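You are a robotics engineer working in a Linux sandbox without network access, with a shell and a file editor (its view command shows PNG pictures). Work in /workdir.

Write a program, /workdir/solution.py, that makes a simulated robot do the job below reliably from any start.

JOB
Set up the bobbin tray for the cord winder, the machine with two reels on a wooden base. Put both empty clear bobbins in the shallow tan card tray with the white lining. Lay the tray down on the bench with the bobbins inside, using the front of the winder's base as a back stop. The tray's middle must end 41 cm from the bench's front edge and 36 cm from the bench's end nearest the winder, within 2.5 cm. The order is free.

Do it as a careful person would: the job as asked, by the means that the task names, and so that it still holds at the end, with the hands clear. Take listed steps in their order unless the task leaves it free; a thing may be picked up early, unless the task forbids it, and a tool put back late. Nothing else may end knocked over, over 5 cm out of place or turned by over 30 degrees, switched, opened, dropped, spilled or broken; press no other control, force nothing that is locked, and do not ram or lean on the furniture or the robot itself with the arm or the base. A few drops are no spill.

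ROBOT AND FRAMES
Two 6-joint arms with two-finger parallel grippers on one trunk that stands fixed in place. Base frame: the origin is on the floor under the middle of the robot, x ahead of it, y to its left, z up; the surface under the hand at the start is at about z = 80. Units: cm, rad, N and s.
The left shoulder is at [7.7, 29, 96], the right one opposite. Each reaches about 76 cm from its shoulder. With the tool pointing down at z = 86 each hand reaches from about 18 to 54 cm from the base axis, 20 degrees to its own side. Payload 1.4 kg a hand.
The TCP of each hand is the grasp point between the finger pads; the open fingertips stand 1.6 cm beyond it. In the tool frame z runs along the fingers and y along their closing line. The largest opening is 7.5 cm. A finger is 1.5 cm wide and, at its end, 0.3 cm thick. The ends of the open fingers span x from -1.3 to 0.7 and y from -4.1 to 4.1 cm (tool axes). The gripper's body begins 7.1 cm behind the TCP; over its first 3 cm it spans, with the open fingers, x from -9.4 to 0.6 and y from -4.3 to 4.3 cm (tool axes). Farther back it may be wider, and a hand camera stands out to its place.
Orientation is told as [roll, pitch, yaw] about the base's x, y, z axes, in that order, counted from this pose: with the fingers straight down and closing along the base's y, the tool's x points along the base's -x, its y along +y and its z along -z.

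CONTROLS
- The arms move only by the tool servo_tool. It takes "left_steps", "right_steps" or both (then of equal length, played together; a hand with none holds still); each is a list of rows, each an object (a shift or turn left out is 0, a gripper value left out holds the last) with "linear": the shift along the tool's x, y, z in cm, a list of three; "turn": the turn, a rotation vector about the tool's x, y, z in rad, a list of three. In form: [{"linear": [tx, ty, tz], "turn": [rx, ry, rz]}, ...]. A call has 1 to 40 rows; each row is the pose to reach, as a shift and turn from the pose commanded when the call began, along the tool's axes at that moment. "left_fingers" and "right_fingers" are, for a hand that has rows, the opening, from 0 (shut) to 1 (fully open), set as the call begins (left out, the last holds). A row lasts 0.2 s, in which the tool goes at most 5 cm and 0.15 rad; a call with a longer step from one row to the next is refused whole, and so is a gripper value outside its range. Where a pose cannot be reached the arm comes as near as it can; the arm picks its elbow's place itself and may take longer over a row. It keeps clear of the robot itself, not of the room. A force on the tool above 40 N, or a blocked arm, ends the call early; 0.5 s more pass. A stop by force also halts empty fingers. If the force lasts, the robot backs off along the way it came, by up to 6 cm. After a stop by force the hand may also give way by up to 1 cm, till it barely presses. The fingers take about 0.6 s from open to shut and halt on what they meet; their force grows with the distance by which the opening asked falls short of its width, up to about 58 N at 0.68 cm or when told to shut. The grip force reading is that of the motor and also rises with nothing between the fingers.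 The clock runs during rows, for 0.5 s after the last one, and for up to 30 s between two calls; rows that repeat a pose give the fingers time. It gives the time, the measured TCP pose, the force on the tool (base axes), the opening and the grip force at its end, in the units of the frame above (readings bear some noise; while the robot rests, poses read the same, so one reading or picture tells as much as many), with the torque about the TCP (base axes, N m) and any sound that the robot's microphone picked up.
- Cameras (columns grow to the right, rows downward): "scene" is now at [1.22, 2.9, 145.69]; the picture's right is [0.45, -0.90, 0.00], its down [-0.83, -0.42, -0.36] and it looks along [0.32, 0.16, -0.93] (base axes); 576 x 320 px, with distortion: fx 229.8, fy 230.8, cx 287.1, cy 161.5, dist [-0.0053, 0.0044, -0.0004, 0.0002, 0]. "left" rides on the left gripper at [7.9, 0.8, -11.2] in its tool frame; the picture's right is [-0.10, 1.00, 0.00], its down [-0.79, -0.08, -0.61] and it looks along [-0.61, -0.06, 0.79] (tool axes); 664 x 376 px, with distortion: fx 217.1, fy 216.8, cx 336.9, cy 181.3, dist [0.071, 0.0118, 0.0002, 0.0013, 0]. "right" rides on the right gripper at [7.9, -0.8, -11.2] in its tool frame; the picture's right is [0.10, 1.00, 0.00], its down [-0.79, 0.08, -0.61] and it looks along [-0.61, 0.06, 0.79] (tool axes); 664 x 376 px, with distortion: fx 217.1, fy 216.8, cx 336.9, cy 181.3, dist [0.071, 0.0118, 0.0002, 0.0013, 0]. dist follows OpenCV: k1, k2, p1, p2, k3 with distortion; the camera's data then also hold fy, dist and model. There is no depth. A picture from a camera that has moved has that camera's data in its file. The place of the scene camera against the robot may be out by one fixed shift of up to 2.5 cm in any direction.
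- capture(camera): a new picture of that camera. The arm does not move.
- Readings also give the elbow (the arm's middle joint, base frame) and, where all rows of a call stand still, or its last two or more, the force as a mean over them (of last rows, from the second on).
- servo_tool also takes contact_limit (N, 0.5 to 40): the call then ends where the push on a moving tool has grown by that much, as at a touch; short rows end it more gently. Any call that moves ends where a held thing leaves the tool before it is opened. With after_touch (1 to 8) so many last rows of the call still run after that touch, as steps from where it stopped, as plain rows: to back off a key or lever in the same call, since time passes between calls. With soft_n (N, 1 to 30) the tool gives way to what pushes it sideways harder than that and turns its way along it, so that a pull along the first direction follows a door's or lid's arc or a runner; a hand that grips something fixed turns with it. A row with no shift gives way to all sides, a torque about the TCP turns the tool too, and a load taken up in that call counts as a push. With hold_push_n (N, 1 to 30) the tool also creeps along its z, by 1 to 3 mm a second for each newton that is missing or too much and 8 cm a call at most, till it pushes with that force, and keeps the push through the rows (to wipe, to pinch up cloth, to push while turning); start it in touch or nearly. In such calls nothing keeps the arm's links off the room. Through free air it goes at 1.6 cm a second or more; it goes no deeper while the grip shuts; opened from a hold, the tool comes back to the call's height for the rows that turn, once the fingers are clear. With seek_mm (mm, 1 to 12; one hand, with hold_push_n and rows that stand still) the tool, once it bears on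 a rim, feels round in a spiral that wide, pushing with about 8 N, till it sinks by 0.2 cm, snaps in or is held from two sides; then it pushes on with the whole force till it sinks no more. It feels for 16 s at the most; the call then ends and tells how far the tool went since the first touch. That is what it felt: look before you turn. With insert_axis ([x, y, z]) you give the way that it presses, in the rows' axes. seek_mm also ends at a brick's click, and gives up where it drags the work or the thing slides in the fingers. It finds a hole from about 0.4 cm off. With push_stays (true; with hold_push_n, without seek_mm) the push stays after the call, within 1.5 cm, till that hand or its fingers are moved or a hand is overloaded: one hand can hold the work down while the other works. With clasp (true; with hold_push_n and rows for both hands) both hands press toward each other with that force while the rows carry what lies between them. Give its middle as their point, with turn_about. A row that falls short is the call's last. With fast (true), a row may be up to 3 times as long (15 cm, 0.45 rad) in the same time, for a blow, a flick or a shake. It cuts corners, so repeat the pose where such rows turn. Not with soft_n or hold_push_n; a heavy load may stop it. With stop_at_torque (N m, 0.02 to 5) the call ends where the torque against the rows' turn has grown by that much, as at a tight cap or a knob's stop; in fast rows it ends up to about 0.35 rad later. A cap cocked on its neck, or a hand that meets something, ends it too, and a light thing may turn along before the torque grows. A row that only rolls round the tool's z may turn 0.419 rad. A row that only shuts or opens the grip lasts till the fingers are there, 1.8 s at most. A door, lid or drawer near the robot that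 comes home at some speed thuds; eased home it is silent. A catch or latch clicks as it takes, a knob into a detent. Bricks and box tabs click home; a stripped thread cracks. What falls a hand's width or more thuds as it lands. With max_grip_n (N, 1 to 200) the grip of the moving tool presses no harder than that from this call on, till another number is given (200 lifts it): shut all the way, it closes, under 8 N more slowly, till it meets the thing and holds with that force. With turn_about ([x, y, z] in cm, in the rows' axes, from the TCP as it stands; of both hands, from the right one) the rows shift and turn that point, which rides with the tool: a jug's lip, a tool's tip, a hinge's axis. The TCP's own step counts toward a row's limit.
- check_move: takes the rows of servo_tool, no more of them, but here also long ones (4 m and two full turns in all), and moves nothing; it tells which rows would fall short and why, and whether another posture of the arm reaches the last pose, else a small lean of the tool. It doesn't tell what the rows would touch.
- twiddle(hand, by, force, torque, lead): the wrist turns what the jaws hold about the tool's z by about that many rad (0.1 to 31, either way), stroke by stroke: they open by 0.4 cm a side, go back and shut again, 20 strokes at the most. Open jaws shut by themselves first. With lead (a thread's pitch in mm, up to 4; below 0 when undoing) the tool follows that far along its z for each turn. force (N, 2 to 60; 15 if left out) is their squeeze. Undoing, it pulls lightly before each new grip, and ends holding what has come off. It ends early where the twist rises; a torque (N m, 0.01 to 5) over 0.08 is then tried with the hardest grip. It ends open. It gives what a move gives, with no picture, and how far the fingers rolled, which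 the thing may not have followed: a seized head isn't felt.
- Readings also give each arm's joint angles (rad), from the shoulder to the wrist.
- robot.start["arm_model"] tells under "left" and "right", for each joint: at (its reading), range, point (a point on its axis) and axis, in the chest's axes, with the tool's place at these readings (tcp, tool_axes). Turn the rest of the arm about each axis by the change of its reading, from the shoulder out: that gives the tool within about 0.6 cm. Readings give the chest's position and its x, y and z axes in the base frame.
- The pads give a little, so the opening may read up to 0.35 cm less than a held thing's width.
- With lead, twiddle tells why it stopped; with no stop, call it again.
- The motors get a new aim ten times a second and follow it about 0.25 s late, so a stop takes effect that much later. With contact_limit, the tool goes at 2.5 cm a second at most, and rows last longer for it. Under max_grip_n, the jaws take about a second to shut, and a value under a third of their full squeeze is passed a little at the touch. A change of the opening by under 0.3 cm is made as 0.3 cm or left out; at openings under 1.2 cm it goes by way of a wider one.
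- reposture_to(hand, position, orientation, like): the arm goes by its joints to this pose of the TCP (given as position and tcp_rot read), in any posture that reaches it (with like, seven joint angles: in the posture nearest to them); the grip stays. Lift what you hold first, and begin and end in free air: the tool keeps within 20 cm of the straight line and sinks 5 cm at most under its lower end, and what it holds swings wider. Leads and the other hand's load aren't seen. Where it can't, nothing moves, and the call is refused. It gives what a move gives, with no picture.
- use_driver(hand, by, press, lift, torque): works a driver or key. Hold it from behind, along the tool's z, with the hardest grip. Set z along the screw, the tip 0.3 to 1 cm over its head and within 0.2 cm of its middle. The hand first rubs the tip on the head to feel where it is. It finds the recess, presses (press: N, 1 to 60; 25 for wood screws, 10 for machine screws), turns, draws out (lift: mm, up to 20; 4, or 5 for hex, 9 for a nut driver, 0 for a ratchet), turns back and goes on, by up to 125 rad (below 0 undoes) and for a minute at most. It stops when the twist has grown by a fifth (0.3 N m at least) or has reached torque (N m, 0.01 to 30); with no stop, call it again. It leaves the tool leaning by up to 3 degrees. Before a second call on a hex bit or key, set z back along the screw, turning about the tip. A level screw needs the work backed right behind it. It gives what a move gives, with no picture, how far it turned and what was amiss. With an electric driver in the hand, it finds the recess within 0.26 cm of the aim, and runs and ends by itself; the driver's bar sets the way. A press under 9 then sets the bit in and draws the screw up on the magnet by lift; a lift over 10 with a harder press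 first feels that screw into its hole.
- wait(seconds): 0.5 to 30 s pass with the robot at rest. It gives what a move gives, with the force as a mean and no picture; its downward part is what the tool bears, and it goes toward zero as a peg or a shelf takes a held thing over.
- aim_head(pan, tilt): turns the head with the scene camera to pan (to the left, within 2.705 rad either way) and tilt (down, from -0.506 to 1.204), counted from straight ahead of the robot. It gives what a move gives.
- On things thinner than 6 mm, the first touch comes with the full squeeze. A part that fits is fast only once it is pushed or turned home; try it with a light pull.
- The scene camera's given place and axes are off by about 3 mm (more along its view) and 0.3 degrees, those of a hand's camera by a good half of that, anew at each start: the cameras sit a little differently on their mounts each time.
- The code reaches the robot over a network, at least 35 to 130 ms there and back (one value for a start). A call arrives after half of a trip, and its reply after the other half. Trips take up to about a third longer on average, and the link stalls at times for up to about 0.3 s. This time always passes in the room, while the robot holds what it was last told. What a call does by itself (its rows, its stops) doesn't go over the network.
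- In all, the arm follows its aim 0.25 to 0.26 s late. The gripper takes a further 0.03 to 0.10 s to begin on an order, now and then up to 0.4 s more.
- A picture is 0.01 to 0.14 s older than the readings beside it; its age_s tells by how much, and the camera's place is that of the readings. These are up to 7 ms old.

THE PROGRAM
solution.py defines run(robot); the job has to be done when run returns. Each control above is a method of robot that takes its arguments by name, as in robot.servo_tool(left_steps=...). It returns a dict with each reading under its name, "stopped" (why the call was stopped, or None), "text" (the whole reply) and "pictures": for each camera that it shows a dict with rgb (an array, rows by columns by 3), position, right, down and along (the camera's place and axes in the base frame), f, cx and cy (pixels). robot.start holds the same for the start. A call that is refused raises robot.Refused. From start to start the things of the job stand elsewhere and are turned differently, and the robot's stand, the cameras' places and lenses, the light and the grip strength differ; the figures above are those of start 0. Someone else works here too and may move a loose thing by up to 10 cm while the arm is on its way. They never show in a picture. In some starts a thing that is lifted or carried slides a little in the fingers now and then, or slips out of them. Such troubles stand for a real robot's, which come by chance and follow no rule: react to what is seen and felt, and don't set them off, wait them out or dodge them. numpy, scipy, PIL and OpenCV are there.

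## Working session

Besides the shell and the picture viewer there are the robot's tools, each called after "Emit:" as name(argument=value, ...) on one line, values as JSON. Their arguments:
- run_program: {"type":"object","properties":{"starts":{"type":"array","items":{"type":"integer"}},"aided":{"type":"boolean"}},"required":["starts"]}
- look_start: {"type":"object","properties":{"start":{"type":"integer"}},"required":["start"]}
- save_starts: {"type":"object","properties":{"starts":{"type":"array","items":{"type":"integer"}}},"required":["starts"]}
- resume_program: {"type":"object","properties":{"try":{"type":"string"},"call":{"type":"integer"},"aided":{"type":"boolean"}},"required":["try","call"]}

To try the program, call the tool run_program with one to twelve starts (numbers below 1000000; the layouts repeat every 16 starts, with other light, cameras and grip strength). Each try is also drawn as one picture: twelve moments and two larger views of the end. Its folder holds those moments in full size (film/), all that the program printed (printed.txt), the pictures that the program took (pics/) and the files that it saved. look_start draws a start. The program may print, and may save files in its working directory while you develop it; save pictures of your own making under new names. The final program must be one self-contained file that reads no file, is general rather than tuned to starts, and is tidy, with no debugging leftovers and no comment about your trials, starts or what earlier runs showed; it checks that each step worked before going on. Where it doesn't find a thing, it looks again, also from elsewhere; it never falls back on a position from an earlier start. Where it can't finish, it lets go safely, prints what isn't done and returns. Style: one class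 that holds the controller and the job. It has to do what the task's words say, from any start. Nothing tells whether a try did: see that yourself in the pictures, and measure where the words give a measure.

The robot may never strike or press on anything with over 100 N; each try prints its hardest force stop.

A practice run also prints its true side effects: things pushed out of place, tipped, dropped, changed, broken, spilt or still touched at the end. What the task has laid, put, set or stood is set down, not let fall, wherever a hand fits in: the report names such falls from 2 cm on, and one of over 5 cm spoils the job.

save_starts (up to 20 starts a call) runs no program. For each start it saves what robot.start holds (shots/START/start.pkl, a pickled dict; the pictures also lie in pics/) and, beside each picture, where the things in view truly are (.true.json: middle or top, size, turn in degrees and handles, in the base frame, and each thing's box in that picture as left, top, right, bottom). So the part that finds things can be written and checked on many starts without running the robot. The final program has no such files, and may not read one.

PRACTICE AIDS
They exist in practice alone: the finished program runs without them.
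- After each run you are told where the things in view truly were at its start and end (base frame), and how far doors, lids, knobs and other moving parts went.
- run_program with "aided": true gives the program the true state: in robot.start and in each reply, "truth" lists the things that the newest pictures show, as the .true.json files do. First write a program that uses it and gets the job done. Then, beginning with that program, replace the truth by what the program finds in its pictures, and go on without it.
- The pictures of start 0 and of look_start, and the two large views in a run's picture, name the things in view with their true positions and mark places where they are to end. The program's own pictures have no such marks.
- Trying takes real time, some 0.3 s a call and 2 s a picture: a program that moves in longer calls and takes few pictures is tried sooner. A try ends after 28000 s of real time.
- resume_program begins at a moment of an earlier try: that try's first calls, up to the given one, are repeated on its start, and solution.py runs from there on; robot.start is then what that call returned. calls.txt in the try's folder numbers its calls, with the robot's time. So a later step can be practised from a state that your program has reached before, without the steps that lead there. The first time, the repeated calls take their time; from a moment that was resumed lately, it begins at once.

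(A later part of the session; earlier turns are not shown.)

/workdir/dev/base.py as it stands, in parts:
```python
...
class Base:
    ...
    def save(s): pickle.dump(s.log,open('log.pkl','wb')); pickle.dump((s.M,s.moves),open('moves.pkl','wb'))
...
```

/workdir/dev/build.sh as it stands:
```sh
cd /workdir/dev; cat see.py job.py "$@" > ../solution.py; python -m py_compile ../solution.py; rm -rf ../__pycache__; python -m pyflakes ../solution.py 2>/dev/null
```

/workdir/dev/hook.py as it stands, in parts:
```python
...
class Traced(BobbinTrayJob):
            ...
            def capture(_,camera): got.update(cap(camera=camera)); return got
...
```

View /workdir/runs/026_start122/film.png

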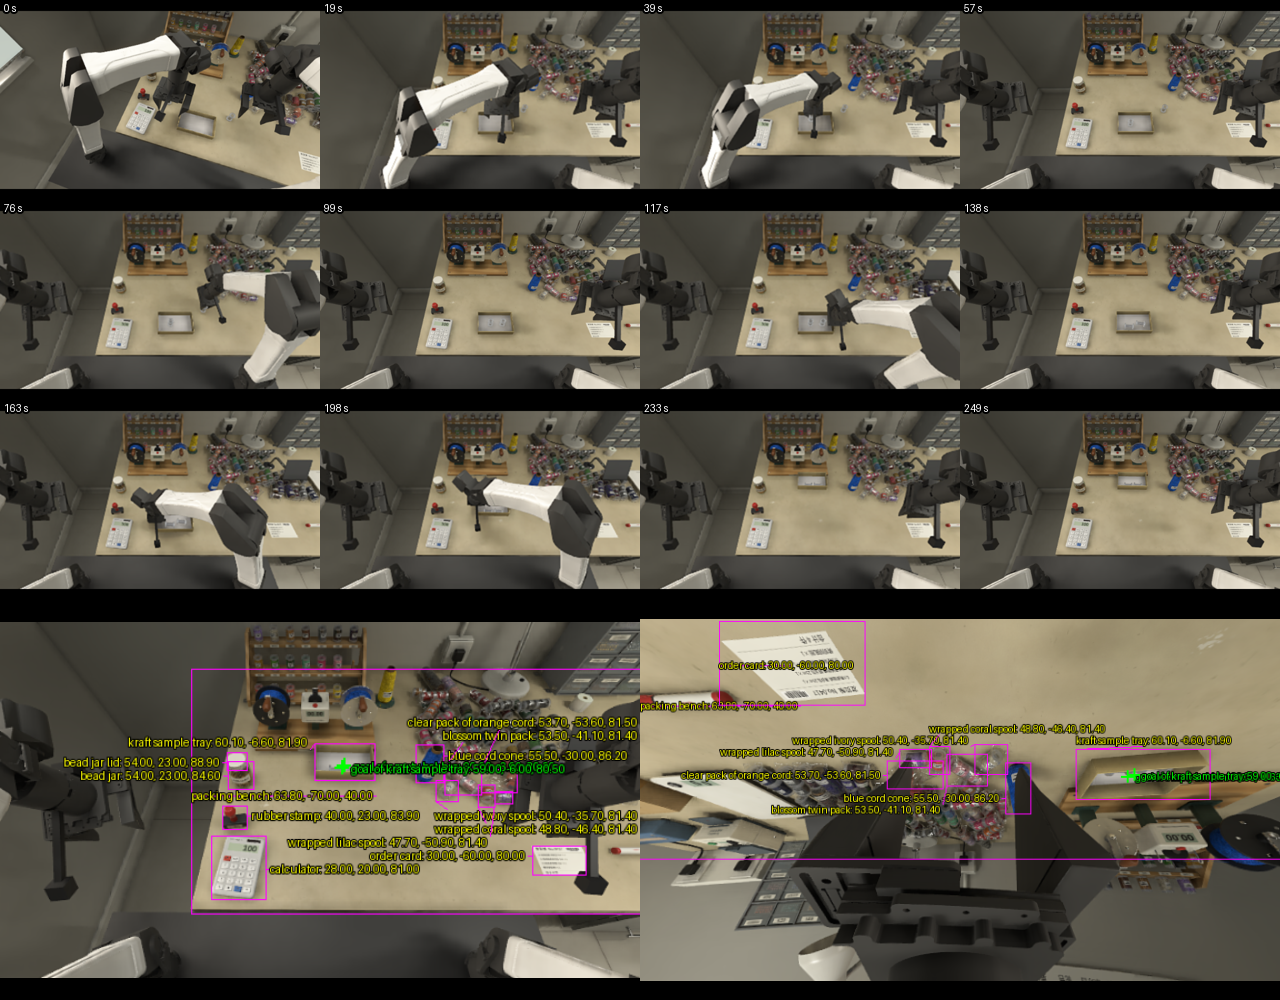

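```bash
cd /workdir && cp solution.py dev/solution_026.py; grep -v check_move runs/026_start122/calls.txt | awk '{printf "%s %s %s; ", $1,$2,substr($4,1,3)}'; ls runs/026_start122/pics/*.png | xargs -n1 basename | tr '\n' ' '
```

```text
1 3.0 ser; 2 4.4 ser; 3 6.3 ser; 4 7.7 ser; 5 9.0 aim; 6 9.1 cap; 10 18.5 ser; 11 18.6 cap; 15 21.2 ser; 16 21.3 cap; 19 23.4 ser; 20 24.8 ser; 21 25.8 ser; 22 25.9 cap; 23 28.4 ser; 24 28.5 cap; 25 32.0 ser; 26 33.4 ser; 28 35.1 ser; 29 36.1 ser; 30 38.7 ser; 31 39.7 ser; 32 39.8 cap; 33 41.3 ser; 34 43.1 ser; 35 44.1 ser; 36 45.7 ser; 37 47.1 ser; 38 48.3 ser; 40 50.3 ser; 41 54.1 ser; 42 55.9 ser; 43 57.0 aim; 44 57.0 cap; 48 61.6 ser; 49 61.7 cap; 53 64.6 ser; 54 64.7 cap; 57 66.9 ser; 58 68.2 ser; 59 69.2 ser; 60 69.3 cap; 61 71.5 ser; 62 71.6 cap; 63 73.0 ser; 64 76.2 ser; 65 77.6 ser; 67 79.3 ser; 68 80.5 ser; 69 82.8 ser; 70 82.9 cap; 71 84.4 ser; 72 86.2 ser; 73 87.2 ser; 74 88.7 ser; 75 90.1 ser; 76 91.3 ser; 78 93.4 ser; 79 96.2 ser; 80 97.8 ser; 81 98.8 aim; 82 98.9 cap; 84 103.5 ser; 85 103.6 cap; 123 109.2 ser; 124 110.8 ser; 125 110.8 cap; 126 113.2 ser; 127 114.2 ser; 128 115.8 ser; 129 116.7 ser; 130 118.9 ser; 131 120.3 ser; 132 121.5 ser; 133 122.5 ser; 134 123.5 ser; 135 125.0 ser; 136 126.0 ser; 137 128.1 ser; 138 129.4 ser; 139 130.6 ser; 141 132.9 ser; 142 135.3 ser; 143 137.1 ser; 144 138.1 aim; 145 138.2 cap; 147 143.4 ser; 148 143.4 cap; 188 149.3 ser; 189 150.8 ser; 190 150.9 cap; 191 153.0 ser; 192 154.0 ser; 193 155.0 ser; 194 156.6 ser; 195 157.6 ser; 196 158.6 ser; 197 159.6 ser; 198 161.7 ser; 199 163.3 ser; 200 164.3 ser; 201 165.3 ser; 202 167.3 ser; 203 168.3 ser; 204 169.9 ser; 205 171.1 ser; 206 173.0 ser; 207 174.2 ser; 208 175.8 ser; 209 177.2 ser; 210 178.6 ser; 212 181.2 ser; 213 184.7 ser; 214 186.5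 ser; 215 187.6 aim; 216 187.7 cap; 218 193.2 ser; 219 193.3 cap; 228 196.2 ser; 229 198.0 ser; 230 199.0 ser; 231 199.1 cap; 232 201.0 ser; 233 202.6 ser; 234 203.5 ser; 235 204.5 ser; 236 207.2 ser; 237 208.8 ser; 238 210.0 ser; 239 211.0 ser; 240 214.4 ser; 241 215.6 ser; 242 216.6 ser; 243 217.9 ser; 244 218.9 ser; 245 220.7 ser; 246 221.9 ser; 247 224.3 ser; 248 225.7 ser; 249 226.9 ser; 251 229.6 ser; 252 233.3 ser; 253 235.1 ser; 254 236.2 aim; 255 236.3 cap; 257 242.1 ser; 258 242.2 cap; 259 246.3 ser; 260 247.7 ser; 261 248.8 aim; 262 248.9 cap; 000_left.png 000_right.png 000_scene.png 007_scene.png 013_left.png 019_left.png 026_left.png 028_left.png 038_left.png 053_scene.png 058_right.png 064_right.png 071_right.png 073_right.png 083_right.png 097_scene.png 100_right.png 142_right.png 166_scene.png 169_right.png 212_right.png 242_scene.png 245_right.png 258_right.png 285_scene.png 288_right.png 293_scene.png 
```

```bash
cd /workdir && cat > solution.py <<'EOF'
def run(robot):
    s=robot.start
    print({k:s[k] for k in s if k.startswith('right_') and 'joint' not in k})
    for c in ('scene','right','left'):
        r=robot.capture(camera=c)
        print([(t['name'],t['centre'],t['yaw'],t['tilt']) for t in r.get('truth',[]) if 'centre' in t and ('bobbin' in t['name'] or 'tray' in t['name'])])
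EOF
```

```text
(no output)
```

Emit:
resume_program(try="026_start122", call=132, aided=true)

```text
start 122: the program ran to its end; ended at 122 s after 3 calls; force stops 0; side effects: sample tray is still touched; picture: runs/027_start122/film.png
truly, at the start (base frame, cm): empty bobbin middle [40.8, -22.6, 82.2], turned -104.0 degrees; kraft sample tray top [32.9, -6.9, 80.2], turned -90.0 degrees; empty bobbin middle [41.1, 9.1, 82.2], turned 93.0 degrees; kraft sample tray middle [32.9, -6.9, 81.9], turned -90.0 degrees; packing bench middle [63.8, -70.0, 40.0], turned -90.0 degrees; calculator middle [28.0, 20.0, 81.0], turned -96.0 degrees; rubber stamp middle [40.0, 23.0, 83.9], turned -82.0 degrees; blue cord cone middle [55.5, -30.0, 86.2], turned -90.0 degrees; wrapped ivory spool middle [50.4, -35.7, 81.4], turned 46.0 degrees; bead jar lid middle [54.0, 23.0, 88.9], turned -80.0 degrees; blossom twin pack middle [53.5, -41.1, 81.4], turned -52.0 degrees; wrapped coral spool middle [48.8, -46.4, 81.4], turned 72.0 degrees; bead jar middle [54.0, 23.0, 84.6], turned -80.0 degrees; wrapped lilac spool middle [47.7, -50.9, 81.4], turned 174.0 degrees; camel twin pack middle [60.9, -40.3, 81.4], turned -52.0 degrees; rose twin pack middle [61.9, -41.9, 84.3], turned -167.0 degrees
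truly, at the end (base frame, cm): empty bobbin middle [32.7, -10.7, 85.4], turned -113.0 degrees; kraft sample tray top [32.7, -7.2, 83.2], turned -90.0 degrees; empty bobbin middle [32.7, -5.0, 85.5], turned 94.0 degrees; kraft sample tray middle [32.8, -7.2, 84.9], turned -90.0 degrees; packing bench middle [63.8, -70.0, 40.0], turned -90.0 degrees; wrapped ivory spool middle [50.4, -35.7, 81.4], turned 46.0 degrees; calculator middle [28.0, 20.0, 81.0], turned -96.0 degrees; blue cord cone middle [55.5, -30.0, 86.2], turned -90.0 degrees; rubber stamp middle [40.0, 23.0, 83.9], turned -82.0 degrees; blossom twin pack middle [53.5, -41.1, 81.4], turned -52.0 degrees; bead jar lid middle [54.0, 23.0, 88.9], turned -80.0 degrees; wrapped coral spool middle [48.8, -46.4, 81.4], turned 72.0 degrees; bead jar middle [54.0, 23.0, 84.6], turned -80.0 degrees; camel twin pack middle [60.9, -40.3, 81.4], turned -52.0 degrees; wrapped lilac spool middle [47.7, -50.9, 81.4], turned 174.0 degrees; rose twin pack middle [61.9, -41.9, 84.3], turned -167.0 degrees
truly, parts that move: counter reset button slides from 0 (shut) to 2 (open) mm: -0 at the start, -0 to -0 on the way, -0 at the end; supply reel crank turns from 0 (shut) to 360 (open) degrees: 0 at the start, 0 to 0 on the way, 0 at the end; winder crank turns from 0 (shut) to 360 (open) degrees: 0 at the start, 0 to 0 on the way, 0 at the end
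{'right_position': [32.39, -15.3, 85.23], 'right_tcp_rot': [0.002, -0.466, 0.03], 'right_contact_force': [1.5, 0.8, -1.2], 'right_moment': [-0.04, 0.02, 0.01], 'right_finger_gap': 0.22, 'right_finger_force': 31.0, 'right_elbow': [8.4, -28.4, 122.4]}
[('empty bobbin', [32.7, -10.7, 85.4], -113.0, 0), ('empty bobbin', [32.7, -5.0, 85.5], 94.0, 0), ('kraft sample tray', [32.8, -7.2, 84.9], -90.0, 0)]
[('empty bobbin', [32.7, -10.7, 85.4], -113.0, 0), ('empty bobbin', [32.7, -5.0, 85.5], 94.0, 0), ('kraft sample tray', [32.8, -7.2, 84.9], -90.0, 0)]
[('empty bobbin', [32.7, -10.7, 85.4], -113.0, 0), ('empty bobbin', [32.7, -5.0, 85.5], 94.0, 0), ('kraft sample tray', [32.8, -7.2, 84.9], -90.0, 0)]
```

Emit:
resume_program(try="026_start122", call=133, aided=true)

```text
start 122: the program ran to its end; ended at 123 s after 3 calls; force stops 0; side effects: sample tray is still touched; picture: runs/028_start122/film.png
truly, at the start (base frame, cm): empty bobbin middle [40.8, -22.6, 82.2], turned -104.0 degrees; kraft sample tray top [32.9, -6.9, 80.2], turned -90.0 degrees; empty bobbin middle [41.1, 9.1, 82.2], turned 93.0 degrees; kraft sample tray middle [32.9, -6.9, 81.9], turned -90.0 degrees; packing bench middle [63.8, -70.0, 40.0], turned -90.0 degrees; calculator middle [28.0, 20.0, 81.0], turned -96.0 degrees; rubber stamp middle [40.0, 23.0, 83.9], turned -82.0 degrees; blue cord cone middle [55.5, -30.0, 86.2], turned -90.0 degrees; wrapped ivory spool middle [50.4, -35.7, 81.4], turned 46.0 degrees; bead jar lid middle [54.0, 23.0, 88.9], turned -80.0 degrees; blossom twin pack middle [53.5, -41.1, 81.4], turned -52.0 degrees; wrapped coral spool middle [48.8, -46.4, 81.4], turned 72.0 degrees; bead jar middle [54.0, 23.0, 84.6], turned -80.0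 degrees; wrapped lilac spool middle [47.7, -50.9, 81.4], turned 174.0 degrees; camel twin pack middle [60.9, -40.3, 81.4], turned -52.0 degrees; rose twin pack middle [61.9, -41.9, 84.3], turned -167.0 degrees
truly, at the end (base frame, cm): empty bobbin middle [32.9, -10.1, 85.4], turned -113.0 degrees; kraft sample tray top [33.0, -6.5, 83.2], turned -90.0 degrees; empty bobbin middle [32.9, -4.3, 85.5], turned 94.0 degrees; kraft sample tray middle [33.0, -6.5, 84.9], turned -90.0 degrees; packing bench middle [63.8, -70.0, 40.0], turned -90.0 degrees; calculator middle [28.0, 20.0, 81.0], turned -96.0 degrees; rubber stamp middle [40.0, 23.0, 83.9], turned -82.0 degrees; blue cord cone middle [55.5, -30.0, 86.2], turned -90.0 degrees; wrapped ivory spool middle [50.4, -35.7, 81.4], turned 46.0 degrees; bead jar lid middle [54.0, 23.0, 88.9], turned -80.0 degrees; blossom twin pack middle [53.5, -41.1, 81.4], turned -52.0 degrees; wrapped coral spool middle [48.8, -46.4, 81.4], turned 72.0 degrees; bead jar middle [54.0, 23.0, 84.6], turned -80.0 degrees; camel twin pack middle [60.9, -40.3, 81.4], turned -52.0 degrees; wrapped lilac spool middle [47.7, -50.9, 81.4], turned 174.0 degrees; winder crank middle [71.1, -10.5, 92.8], turned to 0.0 degrees (shut 0.0, open 360.0)
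truly, parts that move: winder crank turns from 0 (shut) to 360 (open) degrees: 0 at the start, 0 to 0 on the way, 0 at the end
{'right_position': [32.51, -14.59, 85.51], 'right_tcp_rot': [0.016, -0.475, 0.019], 'right_contact_force': [-2.3, -2.5, 0.4], 'right_moment': [-0.01, 0.0, 0.04], 'right_finger_gap': 0.22, 'right_finger_force': 31.0, 'right_elbow': [8.4, -28.4, 122.4]}
[('empty bobbin', [32.9, -10.1, 85.4], -113.0, 1), ('empty bobbin', [32.9, -4.3, 85.5], 94.0, 1), ('kraft sample tray', [33.0, -6.5, 84.9], -90.0, 1)]
[('empty bobbin', [32.9, -10.1, 85.4], -113.0, 1), ('empty bobbin', [32.9, -4.3, 85.5], 94.0, 1), ('kraft sample tray', [33.0, -6.5, 84.9], -90.0, 1)]
[('empty bobbin', [32.9, -10.1, 85.4], -113.0, 1), ('empty bobbin', [32.9, -4.3, 85.5], 94.0, 1), ('kraft sample tray', [33.0, -6.5, 84.9], -90.0, 1)]
```

Emit:
resume_program(try="026_start122", call=136, aided=true)

```text
start 122: the program ran to its end; ended at 126 s after 3 calls; force stops 0; side effects: sample tray is still touched; picture: runs/029_start122/film.png
truly, at the start (base frame, cm): empty bobbin middle [40.8, -22.6, 82.2], turned -104.0 degrees; kraft sample tray top [32.9, -6.9, 80.2], turned -90.0 degrees; empty bobbin middle [41.1, 9.1, 82.2], turned 93.0 degrees; kraft sample tray middle [32.9, -6.9, 81.9], turned -90.0 degrees; packing bench middle [63.8, -70.0, 40.0], turned -90.0 degrees; calculator middle [28.0, 20.0, 81.0], turned -96.0 degrees; rubber stamp middle [40.0, 23.0, 83.9], turned -82.0 degrees; blue cord cone middle [55.5, -30.0, 86.2], turned -90.0 degrees; wrapped ivory spool middle [50.4, -35.7, 81.4], turned 46.0 degrees; bead jar lid middle [54.0, 23.0, 88.9], turned -80.0 degrees; blossom twin pack middle [53.5, -41.1, 81.4], turned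 -52.0 degrees; wrapped coral spool middle [48.8, -46.4, 81.4], turned 72.0 degrees; bead jar middle [54.0, 23.0, 84.6], turned -80.0 degrees; wrapped lilac spool middle [47.7, -50.9, 81.4], turned 174.0 degrees; camel twin pack middle [60.9, -40.3, 81.4], turned -52.0 degrees; rose twin pack middle [61.9, -41.9, 84.3], turned -167.0 degrees
truly, at the end (base frame, cm): empty bobbin middle [32.7, -11.5, 81.9], turned 152.0 degrees; kraft sample tray top [33.3, -6.2, 80.6], turned -90.0 degrees; empty bobbin middle [32.1, -4.0, 82.1], turned 178.0 degrees; kraft sample tray middle [33.3, -6.2, 82.2], turned -90.0 degrees; packing bench middle [63.8, -70.0, 40.0], turned -90.0 degrees; calculator middle [28.0, 20.0, 81.0], turned -96.0 degrees; wrapped ivory spool middle [50.4, -35.7, 81.4], turned 46.0 degrees; rubber stamp middle [40.0, 23.0, 83.9], turned -82.0 degrees; blue cord cone middle [55.5, -30.0, 86.2], turned -90.0 degrees; bead jar lid middle [54.0, 23.0, 88.9], turned -80.0 degrees; blossom twin pack middle [53.5, -41.1, 81.4], turned -52.0 degrees; wrapped coral spool middle [48.8, -46.4, 81.4], turned 72.0 degrees; bead jar middle [54.0, 23.0, 84.6], turned -80.0 degrees; camel twin pack middle [60.9, -40.3, 81.4], turned -52.0 degrees; wrapped lilac spool middle [47.7, -50.9, 81.4], turned 174.0 degrees; rose twin pack middle [61.9, -41.9, 84.3], turned -167.0 degrees
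truly, parts that move: winder crank turns from 0 (shut) to 360 (open) degrees: 0 at the start, 0 to 0 on the way, 0 at the end
{'right_position': [32.83, -14.37, 82.46], 'right_tcp_rot': [0.025, -0.489, 0.01], 'right_contact_force': [2.2, 2.3, 3.6], 'right_moment': [-0.07, 0.25, -0.03], 'right_finger_gap': 0.22, 'right_finger_force': 31.0, 'right_elbow': [10.3, -27.2, 122.2]}
[('empty bobbin', [32.7, -11.5, 81.9], 152.0, 92), ('empty bobbin', [32.2, -4.0, 82.1], 178.0, 92), ('kraft sample tray', [33.3, -6.2, 82.2], -90.0, 2)]
[('empty bobbin', [32.7, -11.5, 81.9], 152.0, 92), ('empty bobbin', [32.1, -4.0, 82.1], 178.0, 92), ('kraft sample tray', [33.3, -6.2, 82.2], -90.0, 2)]
[('empty bobbin', [32.7, -11.5, 81.9], 152.0, 92), ('empty bobbin', [32.1, -4.0, 82.1], 178.0, 92), ('kraft sample tray', [33.3, -6.2, 82.2], -90.0, 2)]
```

```bash
cd /workdir && python - <<'EOF'
from PIL import Image
d='runs/026_start122/pics/'
out=Image.new('RGB',(1328,752))
for i,f in enumerate(['142_right','169_right','212_right','245_right']): out.paste(Image.open(d+f+'.png'),(664*(i%2),376*(i//2)))
out.save('v/a.png')
EOF
```

```text
(no output)
```

View /workdir/v/a.png

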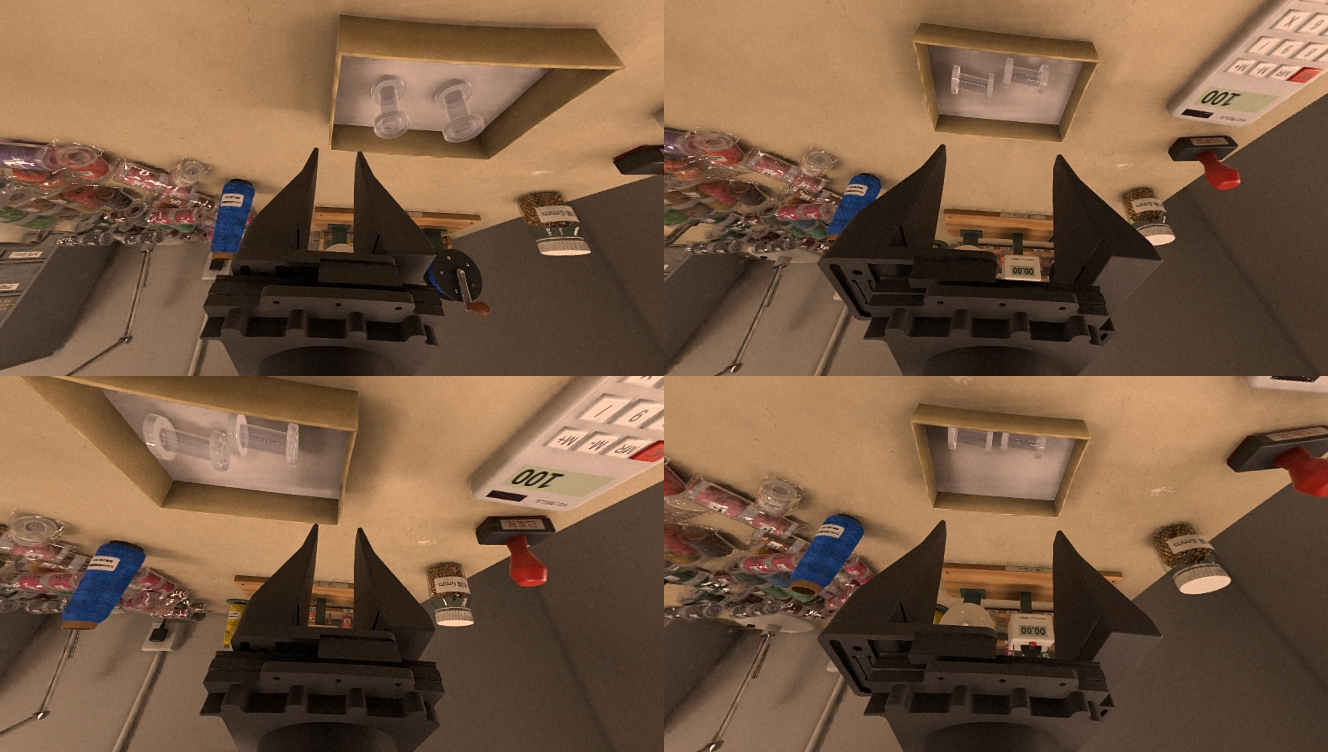

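```bash
cd /workdir && sh dev/build.sh && cmp solution.py dev/solution_026.py && echo same
```

```text
(no output)
```

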